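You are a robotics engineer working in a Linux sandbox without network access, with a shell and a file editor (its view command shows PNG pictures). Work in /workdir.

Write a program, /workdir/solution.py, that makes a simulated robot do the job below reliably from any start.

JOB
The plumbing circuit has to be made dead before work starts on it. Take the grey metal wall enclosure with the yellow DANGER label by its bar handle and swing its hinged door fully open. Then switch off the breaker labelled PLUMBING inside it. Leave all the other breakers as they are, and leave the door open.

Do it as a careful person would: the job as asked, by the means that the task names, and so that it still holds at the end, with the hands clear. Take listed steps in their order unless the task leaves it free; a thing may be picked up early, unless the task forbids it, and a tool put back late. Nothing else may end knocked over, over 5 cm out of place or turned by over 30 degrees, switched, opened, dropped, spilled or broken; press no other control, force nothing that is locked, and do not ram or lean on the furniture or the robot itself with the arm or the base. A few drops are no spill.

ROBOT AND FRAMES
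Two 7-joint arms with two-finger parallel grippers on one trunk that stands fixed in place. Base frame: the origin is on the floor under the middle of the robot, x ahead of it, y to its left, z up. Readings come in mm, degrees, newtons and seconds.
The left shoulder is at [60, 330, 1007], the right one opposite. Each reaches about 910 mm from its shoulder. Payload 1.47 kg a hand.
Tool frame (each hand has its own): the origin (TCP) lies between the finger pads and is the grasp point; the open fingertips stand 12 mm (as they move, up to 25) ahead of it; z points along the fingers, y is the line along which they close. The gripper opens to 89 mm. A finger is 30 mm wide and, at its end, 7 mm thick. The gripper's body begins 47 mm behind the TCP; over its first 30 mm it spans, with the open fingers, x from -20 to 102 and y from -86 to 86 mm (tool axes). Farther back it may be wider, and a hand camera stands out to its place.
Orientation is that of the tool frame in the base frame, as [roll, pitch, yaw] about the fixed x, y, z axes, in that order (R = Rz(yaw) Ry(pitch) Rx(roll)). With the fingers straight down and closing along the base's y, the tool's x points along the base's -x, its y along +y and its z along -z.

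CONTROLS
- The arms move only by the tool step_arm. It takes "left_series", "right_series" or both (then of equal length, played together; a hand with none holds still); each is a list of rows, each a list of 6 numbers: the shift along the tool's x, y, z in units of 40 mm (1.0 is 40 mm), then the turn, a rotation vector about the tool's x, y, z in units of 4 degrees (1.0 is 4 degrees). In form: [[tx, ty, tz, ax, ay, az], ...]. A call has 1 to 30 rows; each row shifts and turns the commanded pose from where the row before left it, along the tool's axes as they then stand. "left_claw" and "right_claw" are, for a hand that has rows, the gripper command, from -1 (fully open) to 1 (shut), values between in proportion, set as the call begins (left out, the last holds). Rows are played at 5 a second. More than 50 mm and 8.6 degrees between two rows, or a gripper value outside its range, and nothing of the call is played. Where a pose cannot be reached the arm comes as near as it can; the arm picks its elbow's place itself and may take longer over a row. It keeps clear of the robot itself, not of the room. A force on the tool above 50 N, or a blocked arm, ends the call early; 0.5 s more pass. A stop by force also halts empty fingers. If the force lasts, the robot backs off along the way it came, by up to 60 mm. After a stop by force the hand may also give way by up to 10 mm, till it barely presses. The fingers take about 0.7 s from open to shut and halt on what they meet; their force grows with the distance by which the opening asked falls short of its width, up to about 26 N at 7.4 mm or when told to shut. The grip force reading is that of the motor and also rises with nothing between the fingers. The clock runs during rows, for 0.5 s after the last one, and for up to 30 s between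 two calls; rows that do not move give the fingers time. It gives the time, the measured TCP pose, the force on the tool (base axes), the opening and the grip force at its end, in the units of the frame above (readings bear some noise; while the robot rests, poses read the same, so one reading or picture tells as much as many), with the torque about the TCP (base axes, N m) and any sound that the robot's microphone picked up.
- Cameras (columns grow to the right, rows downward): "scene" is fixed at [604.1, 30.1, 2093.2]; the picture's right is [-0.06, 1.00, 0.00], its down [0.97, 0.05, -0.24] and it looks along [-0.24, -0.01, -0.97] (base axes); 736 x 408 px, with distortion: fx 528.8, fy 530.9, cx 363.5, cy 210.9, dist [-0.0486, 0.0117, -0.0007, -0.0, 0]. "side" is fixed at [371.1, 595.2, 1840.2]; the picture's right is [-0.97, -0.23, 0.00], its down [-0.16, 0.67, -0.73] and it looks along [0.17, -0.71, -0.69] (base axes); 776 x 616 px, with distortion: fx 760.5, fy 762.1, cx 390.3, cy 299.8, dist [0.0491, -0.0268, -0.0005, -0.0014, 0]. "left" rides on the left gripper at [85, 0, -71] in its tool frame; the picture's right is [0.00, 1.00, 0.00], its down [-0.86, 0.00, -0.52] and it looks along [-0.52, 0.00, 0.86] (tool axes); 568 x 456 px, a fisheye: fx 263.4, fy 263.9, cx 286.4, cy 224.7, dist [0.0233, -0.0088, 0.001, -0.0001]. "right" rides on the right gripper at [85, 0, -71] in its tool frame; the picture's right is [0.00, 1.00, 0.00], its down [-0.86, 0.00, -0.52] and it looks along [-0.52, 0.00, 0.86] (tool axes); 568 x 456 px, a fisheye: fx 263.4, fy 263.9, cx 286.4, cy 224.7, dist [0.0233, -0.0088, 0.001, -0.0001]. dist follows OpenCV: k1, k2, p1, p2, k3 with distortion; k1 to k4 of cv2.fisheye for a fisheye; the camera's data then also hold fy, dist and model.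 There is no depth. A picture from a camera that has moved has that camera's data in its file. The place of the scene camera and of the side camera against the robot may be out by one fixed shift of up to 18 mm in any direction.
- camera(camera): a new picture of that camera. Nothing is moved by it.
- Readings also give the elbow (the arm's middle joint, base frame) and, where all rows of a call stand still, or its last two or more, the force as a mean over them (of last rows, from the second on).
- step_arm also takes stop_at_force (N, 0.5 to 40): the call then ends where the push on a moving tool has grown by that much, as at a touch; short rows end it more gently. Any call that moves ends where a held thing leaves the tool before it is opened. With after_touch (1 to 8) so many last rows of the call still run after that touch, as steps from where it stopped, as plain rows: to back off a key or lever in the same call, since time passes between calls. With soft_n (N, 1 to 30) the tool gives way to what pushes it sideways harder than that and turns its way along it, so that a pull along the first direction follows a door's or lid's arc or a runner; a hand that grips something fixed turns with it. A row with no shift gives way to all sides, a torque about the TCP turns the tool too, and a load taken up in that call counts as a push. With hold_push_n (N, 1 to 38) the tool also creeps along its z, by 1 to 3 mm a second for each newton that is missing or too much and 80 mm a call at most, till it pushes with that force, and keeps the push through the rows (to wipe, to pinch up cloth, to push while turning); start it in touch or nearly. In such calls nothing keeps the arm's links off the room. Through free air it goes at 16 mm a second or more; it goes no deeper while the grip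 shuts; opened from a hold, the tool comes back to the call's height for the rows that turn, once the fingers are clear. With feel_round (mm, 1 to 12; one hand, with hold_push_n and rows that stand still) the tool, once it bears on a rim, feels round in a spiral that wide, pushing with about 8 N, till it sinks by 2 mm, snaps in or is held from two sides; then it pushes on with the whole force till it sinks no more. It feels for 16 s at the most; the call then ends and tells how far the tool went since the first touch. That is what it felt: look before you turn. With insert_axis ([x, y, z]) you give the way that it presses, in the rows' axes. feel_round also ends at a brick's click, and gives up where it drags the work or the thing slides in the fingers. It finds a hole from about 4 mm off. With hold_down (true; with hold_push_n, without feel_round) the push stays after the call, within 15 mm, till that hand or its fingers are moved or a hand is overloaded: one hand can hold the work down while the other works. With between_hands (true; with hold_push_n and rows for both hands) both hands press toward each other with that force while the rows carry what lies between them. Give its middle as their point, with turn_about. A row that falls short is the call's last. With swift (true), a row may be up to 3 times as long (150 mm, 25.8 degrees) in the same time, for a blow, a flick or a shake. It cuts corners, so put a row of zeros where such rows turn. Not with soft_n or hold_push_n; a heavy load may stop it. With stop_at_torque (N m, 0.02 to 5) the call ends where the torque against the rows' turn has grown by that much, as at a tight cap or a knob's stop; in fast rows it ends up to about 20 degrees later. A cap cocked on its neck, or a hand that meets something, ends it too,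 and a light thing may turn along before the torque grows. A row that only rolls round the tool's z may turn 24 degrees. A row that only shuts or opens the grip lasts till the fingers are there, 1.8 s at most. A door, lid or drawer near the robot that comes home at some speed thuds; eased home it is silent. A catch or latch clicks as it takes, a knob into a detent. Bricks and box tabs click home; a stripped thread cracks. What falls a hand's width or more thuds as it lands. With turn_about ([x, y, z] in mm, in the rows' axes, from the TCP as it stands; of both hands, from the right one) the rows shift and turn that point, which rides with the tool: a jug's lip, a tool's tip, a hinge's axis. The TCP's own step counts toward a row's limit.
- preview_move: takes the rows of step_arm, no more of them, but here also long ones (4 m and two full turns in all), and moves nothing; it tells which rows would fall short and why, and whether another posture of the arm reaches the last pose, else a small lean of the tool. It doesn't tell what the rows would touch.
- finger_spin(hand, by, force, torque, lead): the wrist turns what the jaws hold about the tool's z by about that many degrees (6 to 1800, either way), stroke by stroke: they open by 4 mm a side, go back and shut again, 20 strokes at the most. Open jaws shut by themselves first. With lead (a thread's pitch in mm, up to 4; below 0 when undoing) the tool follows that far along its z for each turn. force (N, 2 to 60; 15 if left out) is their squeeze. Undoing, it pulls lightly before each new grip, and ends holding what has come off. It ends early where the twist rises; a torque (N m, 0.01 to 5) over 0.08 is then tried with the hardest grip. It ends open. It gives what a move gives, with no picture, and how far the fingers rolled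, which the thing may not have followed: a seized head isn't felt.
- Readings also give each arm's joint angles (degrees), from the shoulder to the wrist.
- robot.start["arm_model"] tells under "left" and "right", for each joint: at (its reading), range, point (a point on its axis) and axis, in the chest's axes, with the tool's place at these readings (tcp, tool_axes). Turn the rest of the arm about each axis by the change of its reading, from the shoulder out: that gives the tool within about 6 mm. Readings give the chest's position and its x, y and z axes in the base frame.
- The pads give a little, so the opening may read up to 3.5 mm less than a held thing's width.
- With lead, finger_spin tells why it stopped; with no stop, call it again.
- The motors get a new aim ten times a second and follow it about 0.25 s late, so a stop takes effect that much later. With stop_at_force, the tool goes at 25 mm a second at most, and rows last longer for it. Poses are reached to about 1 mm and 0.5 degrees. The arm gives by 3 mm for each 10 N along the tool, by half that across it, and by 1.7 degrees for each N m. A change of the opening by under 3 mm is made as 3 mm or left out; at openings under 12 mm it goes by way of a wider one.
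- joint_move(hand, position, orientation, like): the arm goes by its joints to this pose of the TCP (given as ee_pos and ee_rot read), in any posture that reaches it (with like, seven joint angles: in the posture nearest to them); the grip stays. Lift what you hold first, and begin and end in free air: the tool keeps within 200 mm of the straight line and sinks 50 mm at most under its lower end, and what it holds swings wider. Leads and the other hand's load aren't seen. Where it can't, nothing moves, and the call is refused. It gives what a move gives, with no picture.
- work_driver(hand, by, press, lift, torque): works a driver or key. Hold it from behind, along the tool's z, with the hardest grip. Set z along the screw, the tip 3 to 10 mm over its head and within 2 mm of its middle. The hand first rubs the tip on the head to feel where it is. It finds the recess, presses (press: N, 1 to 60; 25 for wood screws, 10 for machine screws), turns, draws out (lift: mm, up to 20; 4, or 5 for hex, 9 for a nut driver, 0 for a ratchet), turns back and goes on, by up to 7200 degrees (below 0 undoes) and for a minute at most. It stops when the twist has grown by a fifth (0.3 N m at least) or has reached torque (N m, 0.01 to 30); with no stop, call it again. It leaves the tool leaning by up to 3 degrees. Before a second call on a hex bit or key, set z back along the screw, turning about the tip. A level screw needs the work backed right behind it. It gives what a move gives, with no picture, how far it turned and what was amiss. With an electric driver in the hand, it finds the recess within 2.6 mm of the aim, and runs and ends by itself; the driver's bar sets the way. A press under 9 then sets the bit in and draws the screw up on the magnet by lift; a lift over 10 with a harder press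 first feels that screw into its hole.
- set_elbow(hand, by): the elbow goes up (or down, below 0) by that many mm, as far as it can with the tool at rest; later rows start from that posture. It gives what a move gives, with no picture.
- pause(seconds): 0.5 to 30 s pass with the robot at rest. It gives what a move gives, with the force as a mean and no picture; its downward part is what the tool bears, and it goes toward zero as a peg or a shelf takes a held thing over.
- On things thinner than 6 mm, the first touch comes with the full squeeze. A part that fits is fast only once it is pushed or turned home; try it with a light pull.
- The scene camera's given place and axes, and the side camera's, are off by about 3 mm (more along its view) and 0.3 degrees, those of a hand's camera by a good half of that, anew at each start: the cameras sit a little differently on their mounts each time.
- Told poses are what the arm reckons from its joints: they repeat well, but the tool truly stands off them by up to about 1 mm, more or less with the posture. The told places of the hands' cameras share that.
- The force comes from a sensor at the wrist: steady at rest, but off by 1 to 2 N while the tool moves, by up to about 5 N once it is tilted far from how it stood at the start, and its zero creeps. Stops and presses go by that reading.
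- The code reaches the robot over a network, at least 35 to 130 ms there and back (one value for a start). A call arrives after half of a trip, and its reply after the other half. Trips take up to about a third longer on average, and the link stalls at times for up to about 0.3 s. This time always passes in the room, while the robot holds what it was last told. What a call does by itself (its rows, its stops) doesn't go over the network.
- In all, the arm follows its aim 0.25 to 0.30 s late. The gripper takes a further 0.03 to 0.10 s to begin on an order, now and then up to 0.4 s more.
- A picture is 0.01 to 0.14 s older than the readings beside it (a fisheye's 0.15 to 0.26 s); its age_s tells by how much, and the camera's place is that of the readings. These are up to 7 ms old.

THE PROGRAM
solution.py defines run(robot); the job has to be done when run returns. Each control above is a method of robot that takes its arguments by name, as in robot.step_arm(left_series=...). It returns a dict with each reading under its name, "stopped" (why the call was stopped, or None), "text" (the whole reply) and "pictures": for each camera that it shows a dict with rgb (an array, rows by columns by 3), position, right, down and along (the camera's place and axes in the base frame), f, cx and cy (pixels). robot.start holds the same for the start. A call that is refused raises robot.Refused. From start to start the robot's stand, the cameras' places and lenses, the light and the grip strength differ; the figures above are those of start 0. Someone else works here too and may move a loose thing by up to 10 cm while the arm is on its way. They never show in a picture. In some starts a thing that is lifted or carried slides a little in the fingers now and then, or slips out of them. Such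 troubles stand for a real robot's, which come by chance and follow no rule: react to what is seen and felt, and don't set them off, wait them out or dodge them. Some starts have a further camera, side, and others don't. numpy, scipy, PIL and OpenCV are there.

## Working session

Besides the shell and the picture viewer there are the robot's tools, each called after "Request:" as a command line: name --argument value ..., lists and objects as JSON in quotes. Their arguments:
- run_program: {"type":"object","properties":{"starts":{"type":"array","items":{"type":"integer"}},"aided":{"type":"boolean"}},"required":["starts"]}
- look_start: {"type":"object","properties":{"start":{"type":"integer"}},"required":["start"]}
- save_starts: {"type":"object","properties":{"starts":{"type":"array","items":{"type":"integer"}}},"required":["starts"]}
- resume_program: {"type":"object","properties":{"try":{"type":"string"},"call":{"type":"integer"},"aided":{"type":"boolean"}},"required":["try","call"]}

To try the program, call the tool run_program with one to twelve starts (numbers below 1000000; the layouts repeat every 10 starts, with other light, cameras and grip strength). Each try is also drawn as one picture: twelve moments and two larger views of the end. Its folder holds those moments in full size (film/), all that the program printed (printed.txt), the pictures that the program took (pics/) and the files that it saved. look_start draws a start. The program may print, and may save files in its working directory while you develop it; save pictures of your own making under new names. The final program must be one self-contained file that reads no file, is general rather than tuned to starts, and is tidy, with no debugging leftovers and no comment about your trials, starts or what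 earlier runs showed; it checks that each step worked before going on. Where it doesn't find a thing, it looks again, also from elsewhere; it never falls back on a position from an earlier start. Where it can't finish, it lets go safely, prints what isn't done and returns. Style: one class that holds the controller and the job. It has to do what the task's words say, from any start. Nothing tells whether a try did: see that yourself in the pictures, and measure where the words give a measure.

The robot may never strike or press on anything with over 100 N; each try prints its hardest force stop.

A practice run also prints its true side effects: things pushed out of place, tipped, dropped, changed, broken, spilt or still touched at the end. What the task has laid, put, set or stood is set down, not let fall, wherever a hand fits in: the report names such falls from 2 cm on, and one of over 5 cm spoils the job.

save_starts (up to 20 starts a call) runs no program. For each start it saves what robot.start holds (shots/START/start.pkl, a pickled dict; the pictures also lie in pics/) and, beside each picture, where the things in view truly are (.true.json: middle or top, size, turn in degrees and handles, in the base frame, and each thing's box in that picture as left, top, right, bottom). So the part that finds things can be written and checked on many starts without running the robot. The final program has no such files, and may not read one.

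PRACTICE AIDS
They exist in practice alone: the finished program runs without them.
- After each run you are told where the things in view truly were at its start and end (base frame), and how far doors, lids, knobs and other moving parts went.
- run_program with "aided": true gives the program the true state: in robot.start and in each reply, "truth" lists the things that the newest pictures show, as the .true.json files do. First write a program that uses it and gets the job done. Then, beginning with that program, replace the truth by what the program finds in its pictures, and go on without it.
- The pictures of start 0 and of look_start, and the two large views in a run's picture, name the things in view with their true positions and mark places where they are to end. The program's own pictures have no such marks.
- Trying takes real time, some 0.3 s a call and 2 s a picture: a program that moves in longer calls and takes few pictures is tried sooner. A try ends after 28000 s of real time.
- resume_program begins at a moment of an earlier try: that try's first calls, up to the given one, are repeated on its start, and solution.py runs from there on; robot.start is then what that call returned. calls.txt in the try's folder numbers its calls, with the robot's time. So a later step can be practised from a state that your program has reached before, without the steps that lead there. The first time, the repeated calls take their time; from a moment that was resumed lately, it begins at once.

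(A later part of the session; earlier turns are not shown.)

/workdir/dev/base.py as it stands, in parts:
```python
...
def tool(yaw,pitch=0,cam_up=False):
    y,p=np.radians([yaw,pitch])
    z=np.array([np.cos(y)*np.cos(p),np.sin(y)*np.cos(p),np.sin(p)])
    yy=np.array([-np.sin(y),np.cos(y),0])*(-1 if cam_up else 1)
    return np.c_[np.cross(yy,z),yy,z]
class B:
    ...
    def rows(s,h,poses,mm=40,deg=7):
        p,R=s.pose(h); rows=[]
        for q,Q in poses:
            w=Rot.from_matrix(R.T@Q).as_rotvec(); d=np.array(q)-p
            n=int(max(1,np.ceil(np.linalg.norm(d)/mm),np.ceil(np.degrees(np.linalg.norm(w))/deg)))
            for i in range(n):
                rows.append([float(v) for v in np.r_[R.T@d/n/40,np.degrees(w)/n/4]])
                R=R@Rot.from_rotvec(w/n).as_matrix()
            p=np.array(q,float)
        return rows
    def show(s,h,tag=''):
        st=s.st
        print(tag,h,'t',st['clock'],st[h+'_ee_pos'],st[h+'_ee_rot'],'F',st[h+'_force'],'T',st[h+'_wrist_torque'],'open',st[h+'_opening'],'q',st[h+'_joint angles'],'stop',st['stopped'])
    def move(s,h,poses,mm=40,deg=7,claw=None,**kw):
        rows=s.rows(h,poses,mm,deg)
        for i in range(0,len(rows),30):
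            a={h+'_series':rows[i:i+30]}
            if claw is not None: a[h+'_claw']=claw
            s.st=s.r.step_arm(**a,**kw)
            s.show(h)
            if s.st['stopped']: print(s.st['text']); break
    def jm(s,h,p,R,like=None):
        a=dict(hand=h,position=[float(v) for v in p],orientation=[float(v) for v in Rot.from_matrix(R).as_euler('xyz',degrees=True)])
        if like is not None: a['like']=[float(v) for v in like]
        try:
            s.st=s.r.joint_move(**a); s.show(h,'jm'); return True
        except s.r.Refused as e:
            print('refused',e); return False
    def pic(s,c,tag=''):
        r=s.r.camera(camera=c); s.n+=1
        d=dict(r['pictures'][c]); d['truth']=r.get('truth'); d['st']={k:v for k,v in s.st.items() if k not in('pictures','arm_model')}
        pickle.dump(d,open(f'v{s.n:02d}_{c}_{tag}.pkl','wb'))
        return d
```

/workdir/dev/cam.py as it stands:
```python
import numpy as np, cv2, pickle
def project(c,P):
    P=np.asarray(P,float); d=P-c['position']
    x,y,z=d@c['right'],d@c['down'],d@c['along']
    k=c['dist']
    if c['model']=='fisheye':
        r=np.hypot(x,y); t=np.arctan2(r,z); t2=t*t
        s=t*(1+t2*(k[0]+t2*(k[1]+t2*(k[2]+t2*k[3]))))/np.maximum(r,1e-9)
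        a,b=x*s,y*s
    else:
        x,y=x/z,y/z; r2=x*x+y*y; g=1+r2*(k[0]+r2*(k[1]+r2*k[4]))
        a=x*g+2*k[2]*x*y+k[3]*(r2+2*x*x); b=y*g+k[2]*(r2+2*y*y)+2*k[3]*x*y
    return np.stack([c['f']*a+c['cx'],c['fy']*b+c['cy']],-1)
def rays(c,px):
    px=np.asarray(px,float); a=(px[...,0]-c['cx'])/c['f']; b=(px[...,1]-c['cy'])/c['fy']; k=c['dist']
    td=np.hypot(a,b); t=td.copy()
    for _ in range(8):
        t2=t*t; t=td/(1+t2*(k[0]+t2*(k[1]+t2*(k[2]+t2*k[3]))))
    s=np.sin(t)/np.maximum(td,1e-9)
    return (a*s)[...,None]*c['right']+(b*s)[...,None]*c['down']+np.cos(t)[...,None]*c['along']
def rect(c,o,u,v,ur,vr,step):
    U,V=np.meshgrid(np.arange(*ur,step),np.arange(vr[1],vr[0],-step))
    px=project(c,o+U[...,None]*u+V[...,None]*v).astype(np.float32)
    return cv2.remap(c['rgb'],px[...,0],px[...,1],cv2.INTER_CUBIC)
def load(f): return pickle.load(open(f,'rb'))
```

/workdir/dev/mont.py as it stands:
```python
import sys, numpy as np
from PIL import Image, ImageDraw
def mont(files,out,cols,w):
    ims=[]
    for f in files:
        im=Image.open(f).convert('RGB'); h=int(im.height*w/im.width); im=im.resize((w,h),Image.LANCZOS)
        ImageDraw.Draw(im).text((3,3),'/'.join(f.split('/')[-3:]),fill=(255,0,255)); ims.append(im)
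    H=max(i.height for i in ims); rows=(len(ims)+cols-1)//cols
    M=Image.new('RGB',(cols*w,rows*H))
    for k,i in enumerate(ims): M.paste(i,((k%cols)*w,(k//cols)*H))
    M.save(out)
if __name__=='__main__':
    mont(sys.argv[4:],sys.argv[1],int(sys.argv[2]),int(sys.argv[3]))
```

View /tmp/m.png

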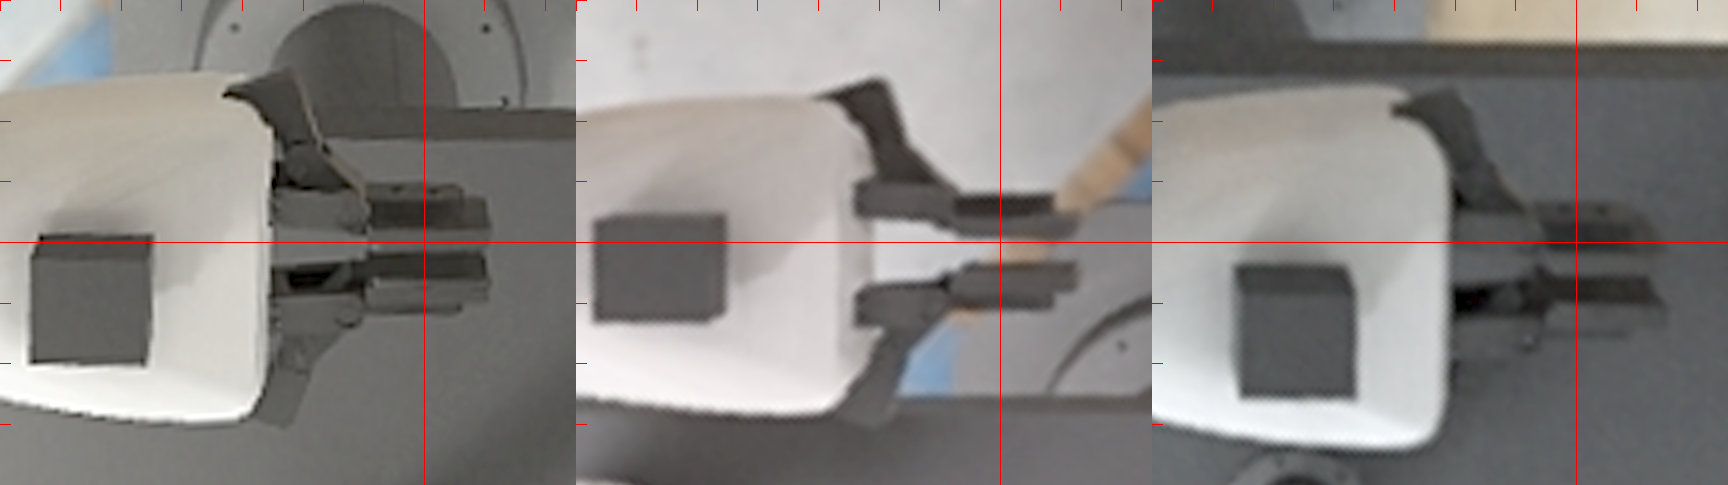

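```bash
cd /workdir; cat dev/base.py - > solution.py <<'E'
def run(robot):
    b=B(robot)
    D=[t for t in robot.start['truth'] if 'door' in t['name']][0]
    piv=np.array(D['pivot'])
    def pose(a,th,pitch,back=8,up=True):
        ang=np.radians(220.1-a); h=np.array([piv[0]+353.3*np.cos(ang),piv[1]+353.3*np.sin(ang),1180])
        R=tool(-45-a+th,pitch,up)
        return h-back*R[:,2],R
    b.move('right',[((230,-380,1400),tool(10,-31))])
    p,R=b.pose('left')
    sg=1 if b.st['left_joint angles'][6]<0 else -1
    b.move('left',[(p,R@Rot.from_euler('z',-sg*k,degrees=True).as_matrix()) for k in (90,170)])
    for pitch0 in (-30,-20,-10):
        b.move('left',[pose(0,15,pitch0,100)])
        for th0,th1,pitch1 in ((15,75,pitch0),(15,82,pitch0),(30,82,pitch0),(0,82,pitch0),(15,75,0)):
            P=[pose(a,th0+(th1-th0)*a/110,pitch0+(pitch1-pitch0)*a/110) for a in range(0,111,5)]
            r=robot.preview_move(left_series=b.rows('left',P,mm=200,deg=30))
            print('PV',pitch0,th0,th1,pitch1,r['text'][:200])
    pt=-20
    b.move('left',[pose(0,15,pt,100)],claw=0)
    b.move('left',[pose(0,15,pt,8)],mm=15)
    b.st=robot.step_arm(left_series=[[0]*6],left_claw=1); b.show('left','grip'); print(b.st['text'])
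    for a in [1,2,3,5,10,15]+list(range(20,111,10))+[111,112]:
        b.move('left',[pose(a,15+67*a/110,pt)],mm=12)
        r=robot.pause(seconds=0.5)
        D=[t for t in robot.camera(camera='scene')['truth'] if 'door' in t['name']] if a in (5,60,110) else []
        print('A',a,b.st['left_elbow'],r['left_force'],r['left_wrist_torque'],r['left_opening'],np.array(r['left_ee_pos'])-pose(a,15+67*a/110,pt)[0],[d['now'] for d in D],[l for l in b.st['text'].split('\n') if 'sound' in l or 'hear' in l])
    b.move('left',[pose(110,82,pt)],mm=12)
    b.st=robot.step_arm(left_series=[[0]*6],left_claw=0.5); b.show('left','open')
    b.move('left',[pose(110,82,pt,70)],mm=12)
    b.move('right',[((330,-150,1300),tool(-10,-31))])
    robot.pause(seconds=0.5); b.pic('right')
    b.move('right',[((480,-60,1250),tool(-30,-31))])
    robot.pause(seconds=0.5); b.pic('right')
    b.move('right',[((560,-100,1220),tool(-35,-31))])
    robot.pause(seconds=0.5); d=b.pic('right'); print(d['truth'])
    b.pic('side')
E
```

```text
(no output)
```

Request:
run_program --starts '[0,1,2]' --aided true

```text
start 0: the program ran to its end; ended at 78 s after 75 calls; force stops 1, the hardest at 56 N; side effects: none; picture: runs/005_start0/film.png
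truly, at the start (base frame, mm): breaker panel door middle [649.0, -157.0, 1180.0], turned to 0.0 degrees (shut 0.0, open 110.0); main breaker middle [669.0, -174.0, 1375.0], turned to 50.0 degrees (shut 0.0, open 50.0); kitchen light switch middle [490.0, -447.0, 1205.0], turned to 50.0 degrees (shut 0.0, open 50.0)
truly, at the end (base frame, mm): breaker panel door middle [701.0, 157.0, 1180.0], turned to 110.0 degrees (shut 0.0, open 110.0); plumbing breaker middle [641.0, -198.0, 1190.0], turned to 50.0 degrees (shut 0.0, open 50.0); bench breaker middle [641.0, -198.0, 1275.0], turned to 50.0 degrees (shut 0.0, open 50.0); shop breaker middle [693.0, -145.0, 1190.0], turned to 50.0 degrees (shut 0.0, open 50.0); lights breaker middle [693.0, -145.0, 1275.0], turned to 50.0 degrees (shut 0.0, open 50.0); utility breaker middle [641.0, -198.0, 1105.0], turned to 50.0 degrees (shut 0.0, open 50.0); table breaker middle [693.0, -145.0, 1105.0], turned to 50.0 degrees (shut 0.0, open 50.0); main breaker middle [669.0, -174.0, 1375.0], turned to 50.0 degrees (shut 0.0, open 50.0); spare breaker middle [641.0, -198.0, 1010.0], turned to -0.0 degrees (shut 0.0, open 50.0); range breaker middle [693.0, -145.0, 1010.0], turned to -0.0 degrees (shut 0.0, open 50.0); corner brace middle [892.0, 125.0, 1209.0], turned -136.0 degrees; driver bit middle [888.0, 128.0, 1137.0], turned -133.0 degrees; kitchen light switch middle [490.0, -447.0, 1205.0], turned to 50.0 degrees (shut 0.0, open 50.0); cable clamp middle [906.0, 133.0, 1288.0], turned -133.0 degrees; cable clamp middle [882.0, 109.0, 1288.0], turned -132.0 degrees; corner brace middle [910.0, 107.0, 1209.0], turned -136.0 degrees
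truly, parts that move: breaker panel door turns from 0 (shut) to 110 (open) degrees: 0 at the start, 0 to 110 on the way, 110 at the end; main breaker turns from 0 (shut) to 50 (open) degrees: 50 at the start, 50 to 50 on the way, 50 at the end; kitchen light switch turns from 0 (shut) to 50 (open) degrees: 50 at the start, 50 to 50 on the way, 50 at the end; bench breaker turns from 0 (shut) to 50 (open) degrees: 50 at the start, 50 to 50 on the way, 50 at the end; plumbing breaker turns from 0 (shut) to 50 (open) degrees: 50 at the start, 50 to 50 on the way, 50 at the end; shop breaker turns from 0 (shut) to 50 (open) degrees: 50 at the start, 50 to 50 on the way, 50 at the end; table breaker turns from 0 (shut) to 50 (open) degrees: 50 at the start, 50 to 50 on the way, 50 at the end; lights breaker turns from 0 (shut) to 50 (open) degrees: 50 at the start, 50 to 50 on the way, 50 at the end
ut_open': [0.0, 50.0]}, {'name': 'shop breaker', 'centre': [693.0, -145.0, 1190.0], 'handles': [[688.0, -141.0, 1193.0]], 'moves': 'turns', 'axis': [0.71, 0.71, 0.0], 'pivot': [701.0, -153.0, 1185.0], 'now': 50.0, 'shut_open': [0.0, 50.0]}, {'name': 'lights breaker', 'centre': [693.0, -145.0, 1275.0], 'handles': [[688.0, -141.0, 1278.0]], 'moves': 'turns', 'axis': [0.71, 0.71, 0.0], 'pivot': [701.0, -153.0, 1270.0], 'now': 50.0, 'shut_open': [0.0, 50.0]}, {'name': 'utility breaker', 'centre': [641.0, -198.0, 1105.0], 'handles': [[636.0, -193.0, 1108.0]], 'moves': 'turns', 'axis': [0.71, 0.71, 0.0], 'pivot': [648.0, -206.0, 1100.0], 'now': 50.0, 'shut_open': [0.0, 50.0]}, {'name': 'table breaker', 'centre': [693.0, -145.0, 1105.0], 'handles': [[688.0, -141.0, 1108.0]], 'moves': 'turns', 'axis': [0.71, 0.71, 0.0], 'pivot': [701.0, -153.0, 1100.0], 'now': 50.0, 'shut_open': [0.0, 50.0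]}, {'name': 'main breaker', 'centre': [669.0, -174.0, 1375.0], 'handles': [[664.0, -169.0, 1378.0]], 'moves': 'turns', 'axis': [0.71, 0.71, 0.0], 'pivot': [677.0, -181.0, 1370.0], 'now': 50.0, 'shut_open': [0.0, 50.0]}, {'name': 'spare breaker', 'centre': [641.0, -198.0, 1010.0], 'handles': [[636.0, -193.0, 1007.0]], 'moves': 'turns', 'axis': [0.71, 0.71, 0.0], 'pivot': [648.0, -206.0, 1015.0], 'now': -0.0, 'shut_open': [0.0, 50.0]}, {'name': 'range breaker', 'centre': [693.0, -145.0, 1010.0], 'handles': [[688.0, -141.0, 1007.0]], 'moves': 'turns', 'axis': [0.71, 0.71, 0.0], 'pivot': [701.0, -153.0, 1015.0], 'now': -0.0, 'shut_open': [0.0, 50.0]}, {'name': 'corner brace', 'centre': [892.0, 125.0, 1209.0], 'size': [40.0, 18.0, 28.0], 'yaw': -136.0, 'tilt': 0, 'foot_top_z': [1195.0, 1223.0]}, {'name': 'driver bit', 'centre': [888.0, 128.0, 1137.0], 'size': [50.0, 7.0, 6.0], 'yaw': -133.0, 'tilt': 0, 'foot_top_z': [1133.0, 1140.0]}, {'name': 'kitchen light switch', 'centre': [490.0, -447.0, 1205.0], 'handles': [[486.0, -443.0, 1208.0]], 'moves': 'turns', 'axis': [0.71, 0.71, 0.0], 'pivot': [498.0, -455.0, 1200.0], 'now': 50.0, 'shut_open': [0.0, 50.0]}, {'name': 'cable clamp', 'centre': [906.0, 133.0, 1288.0], 'size': [28.0, 24.0, 18.0], 'yaw': -133.0, 'tilt': 0, 'foot_top_z': [1279.0, 1297.0]}, {'name': 'cable clamp', 'centre': [882.0, 109.0, 1288.0], 'size': [28.0, 24.0, 18.0], 'yaw': -132.0, 'tilt': 0, 'foot_top_z': [1279.0, 1297.0]}, {'name': 'corner brace', 'centre': [910.0, 107.0, 1209.0], 'size': [40.0, 18.0, 28.0], 'yaw': -136.0, 'tilt': 0, 'foot_top_z': [1195.0, 1223.0]}]

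start 1: the program ran to its end; ended at 75 s after 75 calls; force stops 1, the hardest at 56 N; side effects: none; picture: runs/005_start1/film.png
truly, at the start (base frame, mm): breaker panel door middle [720.0, -157.0, 1180.0], turned to 0.0 degrees (shut 0.0, open 110.0); kitchen light switch middle [561.0, -448.0, 1205.0], turned to 50.0 degrees (shut 0.0, open 50.0)
truly, at the end (base frame, mm): breaker panel door middle [771.0, 157.0, 1180.0], turned to 110.0 degrees (shut 0.0, open 110.0); plumbing breaker middle [711.0, -198.0, 1190.0], turned to 50.0 degrees (shut 0.0, open 50.0); bench breaker middle [711.0, -198.0, 1275.0], turned to 50.0 degrees (shut 0.0, open 50.0); shop breaker middle [764.0, -146.0, 1190.0], turned to 50.0 degrees (shut 0.0, open 50.0); utility breaker middle [711.0, -198.0, 1105.0], turned to 50.0 degrees (shut 0.0, open 50.0); lights breaker middle [764.0, -146.0, 1275.0], turned to 50.0 degrees (shut 0.0, open 50.0); table breaker middle [764.0, -146.0, 1105.0], turned to 50.0 degrees (shut 0.0, open 50.0); main breaker middle [740.0, -174.0, 1375.0], turned to 50.0 degrees (shut 0.0, open 50.0); spare breaker middle [711.0, -198.0, 1010.0], turned to -0.0 degrees (shut 0.0, open 50.0); range breaker middle [764.0, -146.0, 1010.0], turned to -0.0 degrees (shut 0.0, open 50.0); kitchen light switch middle [561.0, -448.0, 1205.0], turned to 50.0 degrees (shut 0.0, open 50.0); spare wire connector middle [1021.0, 185.0, 1291.0], turned -132.0 degrees; hex bolt middle [1049.0, 212.0, 1208.0], turned -138.0 degrees; leveling foot middle [1049.0, 204.0, 1147.0], turned -134.0 degrees; hex nut middle [1043.0, 204.0, 1076.0], turned -70.0 degrees; spare wire connector middle [1036.0, 171.0, 1291.0], turned -130.0 degrees
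truly, parts that move: breaker panel door turns from 0 (shut) to 110 (open) degrees: 0 at the start, 0 to 110 on the way, 110 at the end; kitchen light switch turns from 0 (shut) to 50 (open) degrees: 50 at the start, 50 to 50 on the way, 50 at the end; main breaker turns from 0 (shut) to 50 (open) degrees: 50 at the start, 50 to 50 on the way, 50 at the end; plumbing breaker turns from 0 (shut) to 50 (open) degrees: 50 at the start, 50 to 50 on the way, 50 at the end; shop breaker turns from 0 (shut) to 50 (open) degrees: 50 at the start, 50 to 50 on the way, 50 at the end; table breaker turns from 0 (shut) to 50 (open) degrees: 50 at the start, 50 to 50 on the way, 50 at the end; lights breaker turns from 0 (shut) to 50 (open) degrees: 50 at the start, 50 to 50 on the way, 50 at the end; utility breaker turns from 0 (shut) to 50 (open) degrees: 50 at the start, 50 to 50 on the way, 50 at the end
.0, 'shut_open': [0.0, 50.0]}, {'name': 'shop breaker', 'centre': [764.0, -146.0, 1190.0], 'handles': [[759.0, -141.0, 1193.0]], 'moves': 'turns', 'axis': [0.71, 0.71, 0.0], 'pivot': [771.0, -153.0, 1185.0], 'now': 50.0, 'shut_open': [0.0, 50.0]}, {'name': 'utility breaker', 'centre': [711.0, -198.0, 1105.0], 'handles': [[707.0, -193.0, 1108.0]], 'moves': 'turns', 'axis': [0.71, 0.71, 0.0], 'pivot': [719.0, -206.0, 1100.0], 'now': 50.0, 'shut_open': [0.0, 50.0]}, {'name': 'lights breaker', 'centre': [764.0, -146.0, 1275.0], 'handles': [[759.0, -141.0, 1278.0]], 'moves': 'turns', 'axis': [0.71, 0.71, 0.0], 'pivot': [771.0, -153.0, 1270.0], 'now': 50.0, 'shut_open': [0.0, 50.0]}, {'name': 'table breaker', 'centre': [764.0, -146.0, 1105.0], 'handles': [[759.0, -141.0, 1108.0]], 'moves': 'turns', 'axis': [0.71, 0.71, 0.0], 'pivot': [771.0, -153.0, 1100.0], 'now': 50.0, 'shut_open':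 [0.0, 50.0]}, {'name': 'main breaker', 'centre': [740.0, -174.0, 1375.0], 'handles': [[735.0, -169.0, 1378.0]], 'moves': 'turns', 'axis': [0.71, 0.71, 0.0], 'pivot': [747.0, -182.0, 1370.0], 'now': 50.0, 'shut_open': [0.0, 50.0]}, {'name': 'spare breaker', 'centre': [711.0, -198.0, 1010.0], 'handles': [[707.0, -193.0, 1007.0]], 'moves': 'turns', 'axis': [0.71, 0.71, 0.0], 'pivot': [719.0, -206.0, 1015.0], 'now': -0.0, 'shut_open': [0.0, 50.0]}, {'name': 'range breaker', 'centre': [764.0, -146.0, 1010.0], 'handles': [[759.0, -141.0, 1007.0]], 'moves': 'turns', 'axis': [0.71, 0.71, 0.0], 'pivot': [771.0, -153.0, 1015.0], 'now': -0.0, 'shut_open': [0.0, 50.0]}, {'name': 'kitchen light switch', 'centre': [561.0, -448.0, 1205.0], 'handles': [[556.0, -443.0, 1208.0]], 'moves': 'turns', 'axis': [0.71, 0.71, 0.0], 'pivot': [569.0, -455.0, 1200.0], 'now': 50.0, 'shut_open': [0.0, 50.0]}, {'name': 'corner brace', 'centre': [963.0, 124.0, 1209.0], 'size': [40.0, 18.0, 28.0], 'yaw': -136.0, 'tilt': 0, 'foot_top_z': [1195.0, 1223.0]}, {'name': 'driver bit', 'centre': [959.0, 128.0, 1137.0], 'size': [50.0, 7.0, 6.0], 'yaw': -133.0, 'tilt': 0, 'foot_top_z': [1133.0, 1140.0]}, {'name': 'hex bolt', 'centre': [1015.0, 179.0, 1208.0], 'size': [18.0, 16.0, 26.0], 'yaw': -3.0, 'tilt': 0, 'foot_top_z': [1195.0, 1221.0]}, {'name': 'hex bolt', 'centre': [1031.0, 195.0, 1208.0], 'size': [18.0, 16.0, 26.0], 'yaw': -122.0, 'tilt': 0, 'foot_top_z': [1195.0, 1221.0]}, {'name': 'cable clamp', 'centre': [977.0, 133.0, 1288.0], 'size': [28.0, 24.0, 18.0], 'yaw': -133.0, 'tilt': 0, 'foot_top_z': [1279.0, 1297.0]}]

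start 2: the program ran to its end; ended at 79 s after 75 calls; force stops 1, the hardest at 54 N; side effects: none; picture: runs/005_start2/film.png
truly, at the start (base frame, mm): breaker panel door middle [684.0, -192.0, 1180.0], turned to 0.0 degrees (shut 0.0, open 110.0); kitchen light switch middle [526.0, -483.0, 1205.0], turned to 50.0 degrees (shut 0.0, open 50.0)
truly, at the end (base frame, mm): breaker panel door middle [736.0, 122.0, 1180.0], turned to 110.0 degrees (shut 0.0, open 110.0); plumbing breaker middle [676.0, -233.0, 1190.0], turned to 50.0 degrees (shut 0.0, open 50.0); bench breaker middle [676.0, -233.0, 1275.0], turned to 50.0 degrees (shut 0.0, open 50.0); shop breaker middle [728.0, -181.0, 1190.0], turned to 50.0 degrees (shut 0.0, open 50.0); lights breaker middle [728.0, -181.0, 1275.0], turned to 50.0 degrees (shut 0.0, open 50.0); utility breaker middle [676.0, -233.0, 1105.0], turned to 50.0 degrees (shut 0.0, open 50.0); table breaker middle [728.0, -181.0, 1105.0], turned to 50.0 degrees (shut 0.0, open 50.0); main breaker middle [704.0, -209.0, 1375.0], turned to 50.0 degrees (shut 0.0, open 50.0); spare breaker middle [676.0, -233.0, 1010.0], turned to -0.0 degrees (shut 0.0, open 50.0); range breaker middle [728.0, -181.0, 1010.0], turned to -0.0 degrees (shut 0.0, open 50.0); corner brace middle [927.0, 89.0, 1209.0], turned -136.0 degrees; driver bit middle [924.0, 93.0, 1137.0], turned -133.0 degrees; hex bolt middle [980.0, 144.0, 1208.0], turned -3.0 degrees; hex bolt middle [996.0, 160.0, 1208.0], turned -122.0 degrees; cable clamp middle [941.0, 98.0, 1288.0], turned -133.0 degrees; cable clamp middle [917.0, 74.0, 1288.0], turned -132.0 degrees
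truly, parts that move: breaker panel door turns from 0 (shut) to 110 (open) degrees: 0 at the start, 0 to 110 on the way, 110 at the end; kitchen light switch turns from 0 (shut) to 50 (open) degrees: 50 at the start, 50 to 50 on the way, 50 at the end; main breaker turns from 0 (shut) to 50 (open) degrees: 50 at the start, 50 to 50 on the way, 50 at the end; plumbing breaker turns from 0 (shut) to 50 (open) degrees: 50 at the start, 50 to 50 on the way, 50 at the end; shop breaker turns from 0 (shut) to 50 (open) degrees: 50 at the start, 50 to 50 on the way, 50 at the end; table breaker turns from 0 (shut) to 50 (open) degrees: 50 at the start, 50 to 50 on the way, 50 at the end; lights breaker turns from 0 (shut) to 50 (open) degrees: 50 at the start, 50 to 50 on the way, 50 at the end; utility breaker turns from 0 (shut) to 50 (open) degrees: 50 at the start, 50 to 50 on the way, 50 at the end
oves': 'turns', 'axis': [0.71, 0.71, 0.0], 'pivot': [684.0, -241.0, 1270.0], 'now': 50.0, 'shut_open': [0.0, 50.0]}, {'name': 'shop breaker', 'centre': [728.0, -181.0, 1190.0], 'handles': [[724.0, -176.0, 1193.0]], 'moves': 'turns', 'axis': [0.71, 0.71, 0.0], 'pivot': [736.0, -189.0, 1185.0], 'now': 50.0, 'shut_open': [0.0, 50.0]}, {'name': 'lights breaker', 'centre': [728.0, -181.0, 1275.0], 'handles': [[724.0, -176.0, 1278.0]], 'moves': 'turns', 'axis': [0.71, 0.71, 0.0], 'pivot': [736.0, -189.0, 1270.0], 'now': 50.0, 'shut_open': [0.0, 50.0]}, {'name': 'utility breaker', 'centre': [676.0, -233.0, 1105.0], 'handles': [[672.0, -229.0, 1108.0]], 'moves': 'turns', 'axis': [0.71, 0.71, 0.0], 'pivot': [684.0, -241.0, 1100.0], 'now': 50.0, 'shut_open': [0.0, 50.0]}, {'name': 'table breaker', 'centre': [728.0, -181.0, 1105.0], 'handles': [[724.0, -176.0, 1108.0]], 'moves': 'turns',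 'axis': [0.71, 0.71, 0.0], 'pivot': [736.0, -189.0, 1100.0], 'now': 50.0, 'shut_open': [0.0, 50.0]}, {'name': 'main breaker', 'centre': [704.0, -209.0, 1375.0], 'handles': [[700.0, -204.0, 1378.0]], 'moves': 'turns', 'axis': [0.71, 0.71, 0.0], 'pivot': [712.0, -217.0, 1370.0], 'now': 50.0, 'shut_open': [0.0, 50.0]}, {'name': 'spare breaker', 'centre': [676.0, -233.0, 1010.0], 'handles': [[672.0, -229.0, 1007.0]], 'moves': 'turns', 'axis': [0.71, 0.71, 0.0], 'pivot': [684.0, -241.0, 1015.0], 'now': -0.0, 'shut_open': [0.0, 50.0]}, {'name': 'range breaker', 'centre': [728.0, -181.0, 1010.0], 'handles': [[724.0, -176.0, 1007.0]], 'moves': 'turns', 'axis': [0.71, 0.71, 0.0], 'pivot': [736.0, -189.0, 1015.0], 'now': -0.0, 'shut_open': [0.0, 50.0]}, {'name': 'corner brace', 'centre': [927.0, 89.0, 1209.0], 'size': [40.0, 18.0, 28.0], 'yaw': -136.0, 'tilt': 0, 'foot_top_z': [1195.0, 1223.0]}, {'name': 'driver bit', 'centre': [924.0, 93.0, 1137.0], 'size': [50.0, 7.0, 6.0], 'yaw': -133.0, 'tilt': 0, 'foot_top_z': [1133.0, 1140.0]}, {'name': 'hex bolt', 'centre': [980.0, 144.0, 1208.0], 'size': [18.0, 16.0, 26.0], 'yaw': -3.0, 'tilt': 0, 'foot_top_z': [1195.0, 1221.0]}, {'name': 'hex bolt', 'centre': [996.0, 160.0, 1208.0], 'size': [18.0, 16.0, 26.0], 'yaw': -122.0, 'tilt': 0, 'foot_top_z': [1195.0, 1221.0]}, {'name': 'cable clamp', 'centre': [941.0, 98.0, 1288.0], 'size': [28.0, 24.0, 18.0], 'yaw': -133.0, 'tilt': 0, 'foot_top_z': [1279.0, 1297.0]}, {'name': 'cable clamp', 'centre': [917.0, 74.0, 1288.0], 'size': [28.0, 24.0, 18.0], 'yaw': -132.0, 'tilt': 0, 'foot_top_z': [1279.0, 1297.0]}]
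```

```bash
cd /workdir; for s in 0 1 2; do grep -E "^PV" runs/005_start$s/printed.txt | cut -c1-110 | sed 's/left hand would fall short//' | awk '{printf "%s | ", $0} END {print ""}' | cut -c1-900; done; grep -E "^A |stop [^N]|^grip|^open" runs/005_start1/printed.txt | cut -c1-210; grep -E "^ left" runs/005_start1/printed.txt | sed 's/.* q //' | sed -n '5,30p' | awk 'NR%3==0'; grep -E "^A (100|11)|stop [^N]" runs/005_start0/printed.txt | cut -c1-210; grep -hiE "sound|click|thud" runs/005_start1/printed.txt | cut -c1-150
```

```text
PV -30 15 75 -30 every row is in reach | PV -30 15 82 -30 every row is in reach | PV -30 30 82 -30 every row is in reach | PV -30 0 82 -30 every row is in reach | PV -30 15 75 0 every row is in reach | PV -20 15 75 -20 every row is in reach | PV -20 15 82 -20 every row is in reach | PV -20 30 82 -20 every row is in reach | PV -20 0 82 -20 every row is in reach | PV -20 15 75 0 : row 22, 23 (row 22: the arm is stretched; short by 17.0 mm and 1.0  | PV -10 15 75 -10 : row 22, 23 (row 22: the arm is stretched; short by 23.0 mm and 2. | PV -10 15 82 -10 : row 23 (row 23: the arm is stretched; short by 33.0 mm and 2.0 de | PV -10 30 82 -10 every row is in reach | PV -10 0 82 -10 : row 22, 23 (row 22: the arm is stretched; short by 4.0 mm and 0.0  | PV -10 15 75 0 : row 22, 23 (row 22: the arm is stretched; short by 15.0 mm and 1.0  | 
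PV -30 15 75 -30 : row 23 (row 23: the arm is stretched; short by 11.0 mm and 1.0 de | PV -30 15 82 -30 every row is in reach | PV -30 30 82 -30 every row is in reach | PV -30 0 82 -30 every row is in reach | PV -30 15 75 0 every row is in reach | PV -20 15 75 -20 every row is in reach | PV -20 15 82 -20 every row is in reach | PV -20 30 82 -20 every row is in reach | PV -20 0 82 -20 every row is in reach | PV -20 15 75 0 every row is in reach | PV -10 15 75 -10 : row 20, 21, 22, 23 (row 20: the arm is stretched; short by 16.0 m | PV -10 15 82 -10 every row is in reach | PV -10 30 82 -10 : row 21, 22, 23 (row 21: the arm is stretched; short by 21.0 mm an | PV -10 0 82 -10 every row is in reach | PV -10 15 75 0 : row 20, 21, 22, 23 (row 20: the arm is stretched; short by 6.0 mm a | 
PV -30 15 75 -30 every row is in reach | PV -30 15 82 -30 every row is in reach | PV -30 30 82 -30 every row is in reach | PV -30 0 82 -30 every row is in reach | PV -30 15 75 0 every row is in reach | PV -20 15 75 -20 every row is in reach | PV -20 15 82 -20 every row is in reach | PV -20 30 82 -20 every row is in reach | PV -20 0 82 -20 every row is in reach | PV -20 15 75 0 every row is in reach | PV -10 15 75 -10 every row is in reach | PV -10 15 82 -10 every row is in reach | PV -10 30 82 -10 every row is in reach | PV -10 0 82 -10 every row is in reach | PV -10 15 75 0 every row is in reach | 
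grip left t 18.8 [578.1, -242.7, 1183.1] [180.0, -69.8, -30.1] F [-2.8, -1.1, -0.4] T [0.18, -0.07, -0.02] open 9.7 q [45.5, 24.9, 3.9, 78.5, -68.6, 19.7, 72.6] stop None
A 1 [172.8, 210.0, 1254.9] [-4.0, -2.5, -0.2] [0.25, -0.19, 0.02] 9.7 [-1.2 -0.7  0.3] [] []
A 2 [169.9, 215.1, 1258.0] [-4.9, -3.0, 0.5] [0.1, -0.12, 0.03] 9.7 [-1.1 -0.5  0.4] [] []
A 3 [166.0, 220.0, 1262.1] [-5.4, -3.5, -0.3] [-0.05, -0.45, -0.04] 9.7 [-0.9 -0.9  0.3] [] []
A 5 [159.1, 229.0, 1269.2] [-6.5, -3.6, 0.0] [0.04, -0.46, -0.02] 9.7 [-1.3 -0.7  0.2] [5.1] []
A 10 [142.0, 251.0, 1282.1] [-7.8, -3.3, 0.6] [0.1, -0.37, -0.04] 9.7 [-1.5 -1.   0.3] [] []
A 15 [124.0, 272.0, 1292.1] [-9.5, -3.5, -0.3] [0.06, -0.46, -0.1] 9.7 [-1.5 -0.1  0.1] [] []
A 20 [107.9, 290.0, 1297.9] [-10.1, -3.1, 0.3] [0.06, -0.38, -0.18] 9.7 [-1.1 -1.   0.3] [] []
A 30 [78.1, 321.9, 1303.8] [-12.6, -2.0, -0.2] [0.05, -0.35, -0.11] 9.7 [-1.5  0.7  0.1] [] []
A 40 [82.1, 405.0, 1294.0] [-15.6, 0.4, 1.7] [0.07, -0.39, -0.11] 9.7 [-0.7  1.4  0.5] [] []
A 50 [104.1, 499.9, 1247.2] [-14.9, 2.7, 5.6] [0.04, -0.61, -0.05] 9.7 [0.4 2.8 0.7] [] []
A 60 [126.1, 569.0, 1171.0] [-12.7, 4.6, 6.4] [0.09, -0.67, 0.08] 10.1 [1.4 2.4 1.1] [60.9] []
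A 70 [139.2, 596.8, 1111.1] [-6.0, 3.1, 9.8] [0.07, -0.6, -0.01] 9.7 [2.6 2.1 1.3] [] []
A 80 [161.0, 603.0, 1071.0] [-0.2, -1.0, 15.3] [-0.04, -0.75, 0.03] 9.7 [ 1.1 -0.9  1.4] [] []
A 90 [187.0, 593.7, 1059.9] [2.0, -3.7, 17.7] [-0.17, -0.84, 0.01] 10.1 [ 0.  -2.3  0.9] [] []
A 100 [227.2, 569.9, 1062.0] [2.5, -5.7, 20.0] [-0.16, -0.92, 0.01] 10.1 [-1.7 -3.   0.8] [] []
A 110 [281.0, 515.0, 1083.1] [1.1, -5.8, 20.4] [-0.3, -0.85, 0.01] 10.1 [-1.3 -1.9  0.3] [110.0] []
A 111 [285.0, 507.9, 1086.0] [-19.7, -7.5, 18.2] [-0.19, -0.74, -0.05] 10.1 [-6.6 -3.9  0.1] [] []
 left t 61.3 [731.6, 319.3, 1182.8] [-178.6, -69.5, -77.3] F [-7.4, -0.2, 3.1] T [-0.03, -0.35, -0.02] open 9.7 q [134.0, -77.5, -67.2, 51.0, -32.1, 81.5, -59.1] stop stopped in row 2 (left hand): the force on 
A 112 [290.0, 499.0, 1089.9] [-8.3, 0.7, 2.5] [-0.05, -0.35, -0.04] 9.7 [-12.5  -5.7   0.1] [] []
open left t 64.5 [731.3, 319.4, 1182.7] [-179.7, -70.1, -73.5] F [-1.1, 0.8, 0.1] T [-0.03, -0.05, 0.11] open 22.4 q [130.3, -79.0, -66.8, 58.1, -32.9, 76.3, -56.2] stop None
[45.5, 23.5, 3.4, 80.4, -70.0, 18.8, 74.1] stop None
[44.7, 18.3, 2.5, 87.5, -72.7, 14.9, 76.7] stop None
[40.0, 1.9, -0.5, 107.9, -79.1, 1.5, 79.6] stop None
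[89.6, -40.5, -59.4, 135.3, -60.2, 1.9, 24.4] stop None
[101.0, -82.0, -64.2, 119.8, -46.0, 40.3, -23.9] stop None
[130.4, -79.2, -66.6, 58.0, -33.2, 76.4, -56.2] stop None
[130.5, -78.8, -67.0, 57.7, -32.9, 76.6, -56.4] stop None
A 100 [174.9, 602.0, 1043.0] [3.2, -3.2, 11.1] [-0.14, -0.73, -0.32] 10.0 [-1.2 -1.  -0.9] [] []
A 110 [223.0, 573.8, 1057.9] [0.0, -1.9, 9.4] [-0.14, -0.79, -0.27] 10.0 [-1.1 -0.2 -1.1] [110.0] []
A 111 [227.1, 570.9, 1059.9] [-19.1, -1.4, 6.1] [-0.17, -0.59, -0.41] 10.0 [-6.7 -2.3 -1. ] [] []
 left t 62.9 [660.5, 320.8, 1181.7] [-179.2, -69.3, -76.3] F [-4.4, 2.0, 2.5] T [0.05, -0.18, -0.2] open 9.7 q [116.3, -83.5, -63.2, 80.1, -32.8, 73.2, -51.3] stop stopped in row 2 (left hand): the force on the
A 112 [229.9, 567.9, 1064.0] [-6.1, 1.8, 2.4] [0.09, -0.2, -0.19] 9.7 [-12.6  -4.2  -1. ] [] []
```

```bash
cd /workdir; python3 dev/mont.py /tmp/m.png 2 700 $(ls runs/005_start0/pics/*.png | tail -4)
```

```text
(no output)
```

View /tmp/m.png

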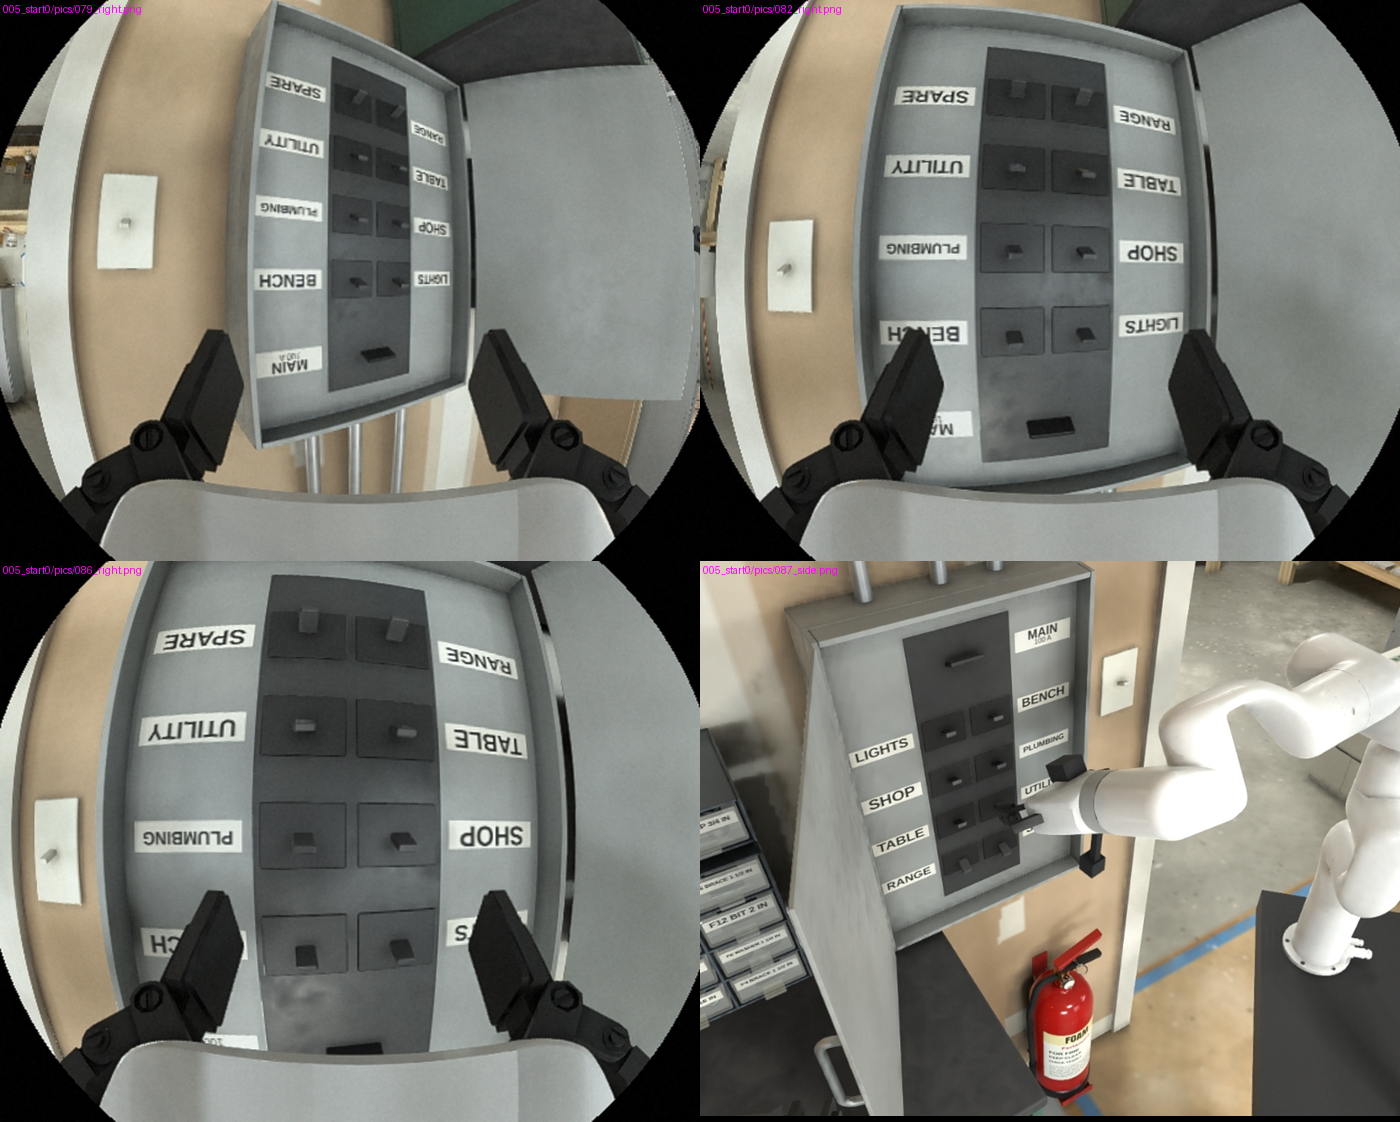

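```bash
cd /workdir; cat > /tmp/a.py <<'E'
import sys,glob; sys.path.insert(0,'dev')
from cam import *
u=np.array([-1,-1,0])/2**.5; n=np.array([-1,1,0])/2**.5; z=np.array([0,0,1.])
ims=[]
for s,o in ((0,(785,-18,0)),(1,(856,-18,0)),(2,(820,-53.4,0))):
    o=np.array(o,float); row=[]
    for f in sorted(glob.glob(f'runs/005_start{s}/v*right*.pkl')):
        c=load(f)
        im=rect(c,o-38*n,u,z,(110,385),(1140,1235),0.5)
        im=np.clip(255*(im/255.)**0.6,0,255).astype(np.uint8)
        for U in range(110,385,10): cv2.line(im,((U-110)*2,0),((U-110)*2,10 if U%50==0 else 4),(255,0,0),1)
        cv2.line(im,(0,100),(15,100),(255,0,0),1)
        row.append(im)
    ims.append(np.hstack(row))
cv2.imwrite('/tmp/m.png',np.vstack(ims)[...,::-1])
E
python3 /tmp/a.py
```

```text
(no output)
```

View /tmp/m.png

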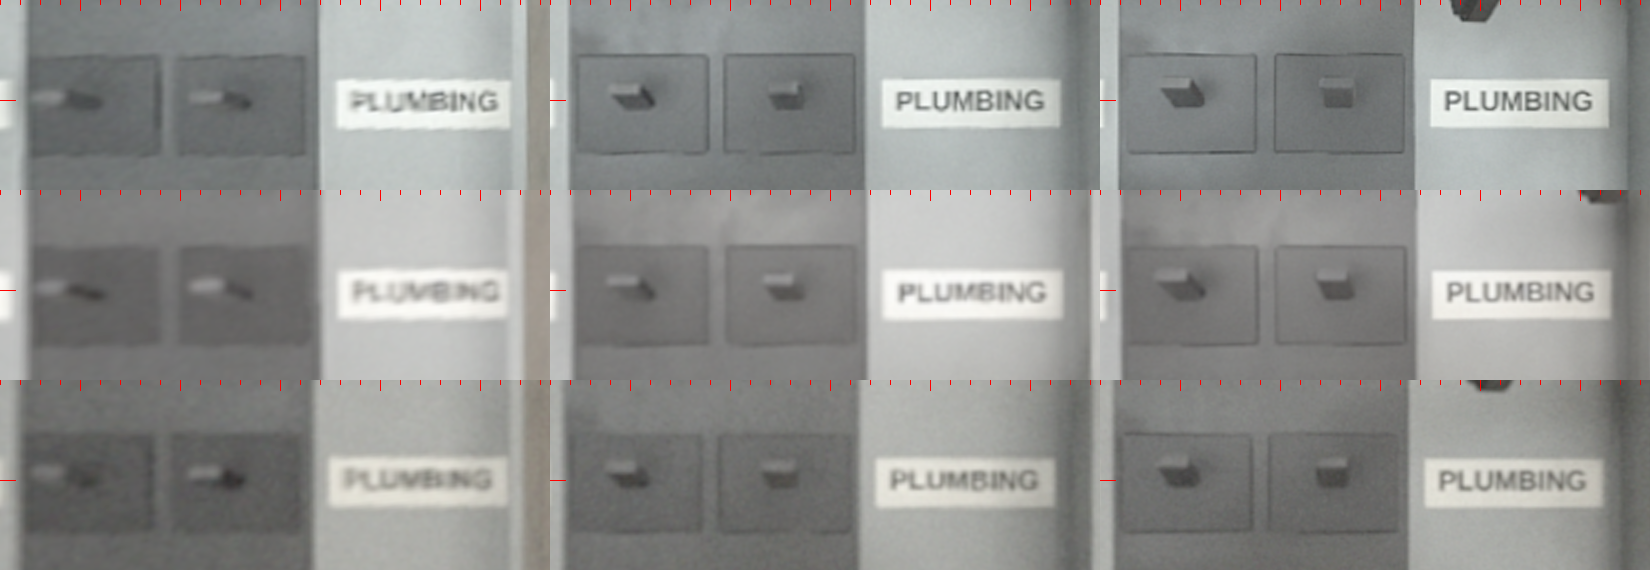

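```bash
cd /workdir; python3 - <<'E'
s=open('dev/base.py').read()
s=s.replace("s.n=0\n","s.n=0; s.aim={}\n",1)
s=s.replace("p,R=s.pose(h); rows=[]","p,R=s.aim.get(h) or s.pose(h); rows=[]")
s=s.replace("""            s.show(h)
            if s.st['stopped']: print(s.st['text']); break
""","""            if s.st['stopped']: print('STOP',s.st['stopped']); s.aim[h]=None; return
        s.aim[h]=(np.array(poses[-1][0],float),poses[-1][1])
""")
s=s.replace("s.st=s.r.joint_move(**a);","s.st=s.r.joint_move(**a); s.aim[h]=(np.array(p,float),R);")
s=s.replace("        r=s.r.camera(camera=c); s.n+=1\n","        s.st=s.r.pause(seconds=0.5); r=s.r.camera(camera=c); s.n+=1\n")
open('dev/base.py','w').write(s)
E
cat dev/base.py - > solution.py <<'E'
def run(robot):
    b=B(robot)
    D=[t for t in robot.start['truth'] if 'door' in t['name']][0]
    piv=np.array(D['pivot']); piv[2]=0
    u=np.array([-1,-1,0])/2**.5; n=np.array([-1,1,0])/2**.5; Z=np.array([0,0,1.])
    def pose(a,th,pitch,back=8,up=True):
        ang=np.radians(220.1-a); h=np.array([piv[0]+353.3*np.cos(ang),piv[1]+353.3*np.sin(ang),1180])
        R=tool(-45-a+th,pitch,up)
        return h-back*R[:,2],R
    def snd(): return [l for l in b.st['text'].split('\n') if not l.startswith(('left','right','chest','clock'))]
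    b.move('right',[((290,-170,1350),tool(0,-31))]); b.show('right')
    b.move('left',[((290,170,1350),tool(0,-31))]); b.show('left')
    b.pic('right','survey'); b.pic('left','survey')
    b.move('right',[((230,-380,1400),tool(10,-31))])
    b.jm('left',(350,80,1330),tool(-35,-25,True),like=(45,-25,0,110,-25,35,20))
    pt=-25
    b.move('left',[(piv+190*u+250*n+1230*Z,tool(-45,0,True))]); b.pic('left','front'); b.show('left')
    for th in (-25,25):
        b.move('left',[pose(0,th,-10,150)]); b.pic('left','handle'); b.show('left')
    b.move('left',[pose(0,5,pt,70)],claw=0.2); b.pic('left','pre'); b.show('left')
    b.move('left',[pose(0,5,pt,8)],mm=15,stop_at_force=5)
    b.st=robot.step_arm(left_series=[[0]*6],left_claw=1); b.show('left','grip')
    last=0
    for a in list(range(10,101,10))+[108,114]:
        b.move('left',[pose(x,5+77*min(x,110)/110,pt) for x in np.linspace(last,a,4)[1:]],stop_at_force=10); last=a
        r=b.st
        print('A',a,r['clock'],r['left_force'],r['left_wrist_torque'],r['left_opening'],np.array(r['left_ee_pos'])-pose(a,5+77*min(a,110)/110,pt)[0],snd())
    b.show('left')
    b.st=robot.step_arm(left_series=[[0]*6],left_claw=0.5); b.show('left','open')
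    p,R=b.pose('left'); zz=R[:,2]*[1,1,0]
    b.move('left',[(p-80*zz/np.linalg.norm(zz),R)],mm=12); b.show('left')
    b.move('left',[((450,430,1250),tool(-50,-30,True))]); b.show('left')
    b.move('right',[((290,-170,1350),tool(0,-31))]); b.pic('right','open')
    for U,yaw in ((290,-30),(170,-40)):
        b.move('right',[(piv+U*u+190*n+1300*Z,tool(yaw,-31))]); b.pic('right','panel'); b.show('right')
    b.move('right',[(piv+260*u+70*n+1222*Z,tool(-45,-31))]); b.pic('right','before'); b.show('right')
    R=tool(-45,-12)
    def at(N,z):
        return piv+230*u+N*n+z*Z-25*R[:,2]-15*R[:,0],R
    b.move('right',[at(20,1210)],claw=1); b.show('right')
    b.move('right',[at(-45,1210)],mm=3,stop_at_force=3); b.show('right')
    p,_=b.pose('right'); print('corner n',(p+25*R[:,2]+15*R[:,0]-piv)@n)
    b.move('right',[at(-25,1210)],mm=3); b.show('right')
    for z in range(1204,1172,-2):
        b.move('right',[at(-25,z)])
        print('Z',z,b.st['right_force'],np.array(b.st['right_ee_pos'])-at(-25,z)[0],snd())
        if b.st['right_force'][2]>25: break
    b.move('right',[at(-25,1200),at(20,1200)],mm=10)
    b.move('right',[(piv+260*u+70*n+1222*Z,tool(-45,-31))],claw=-1); b.pic('right','after')
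E
```

```text
(no output)
```

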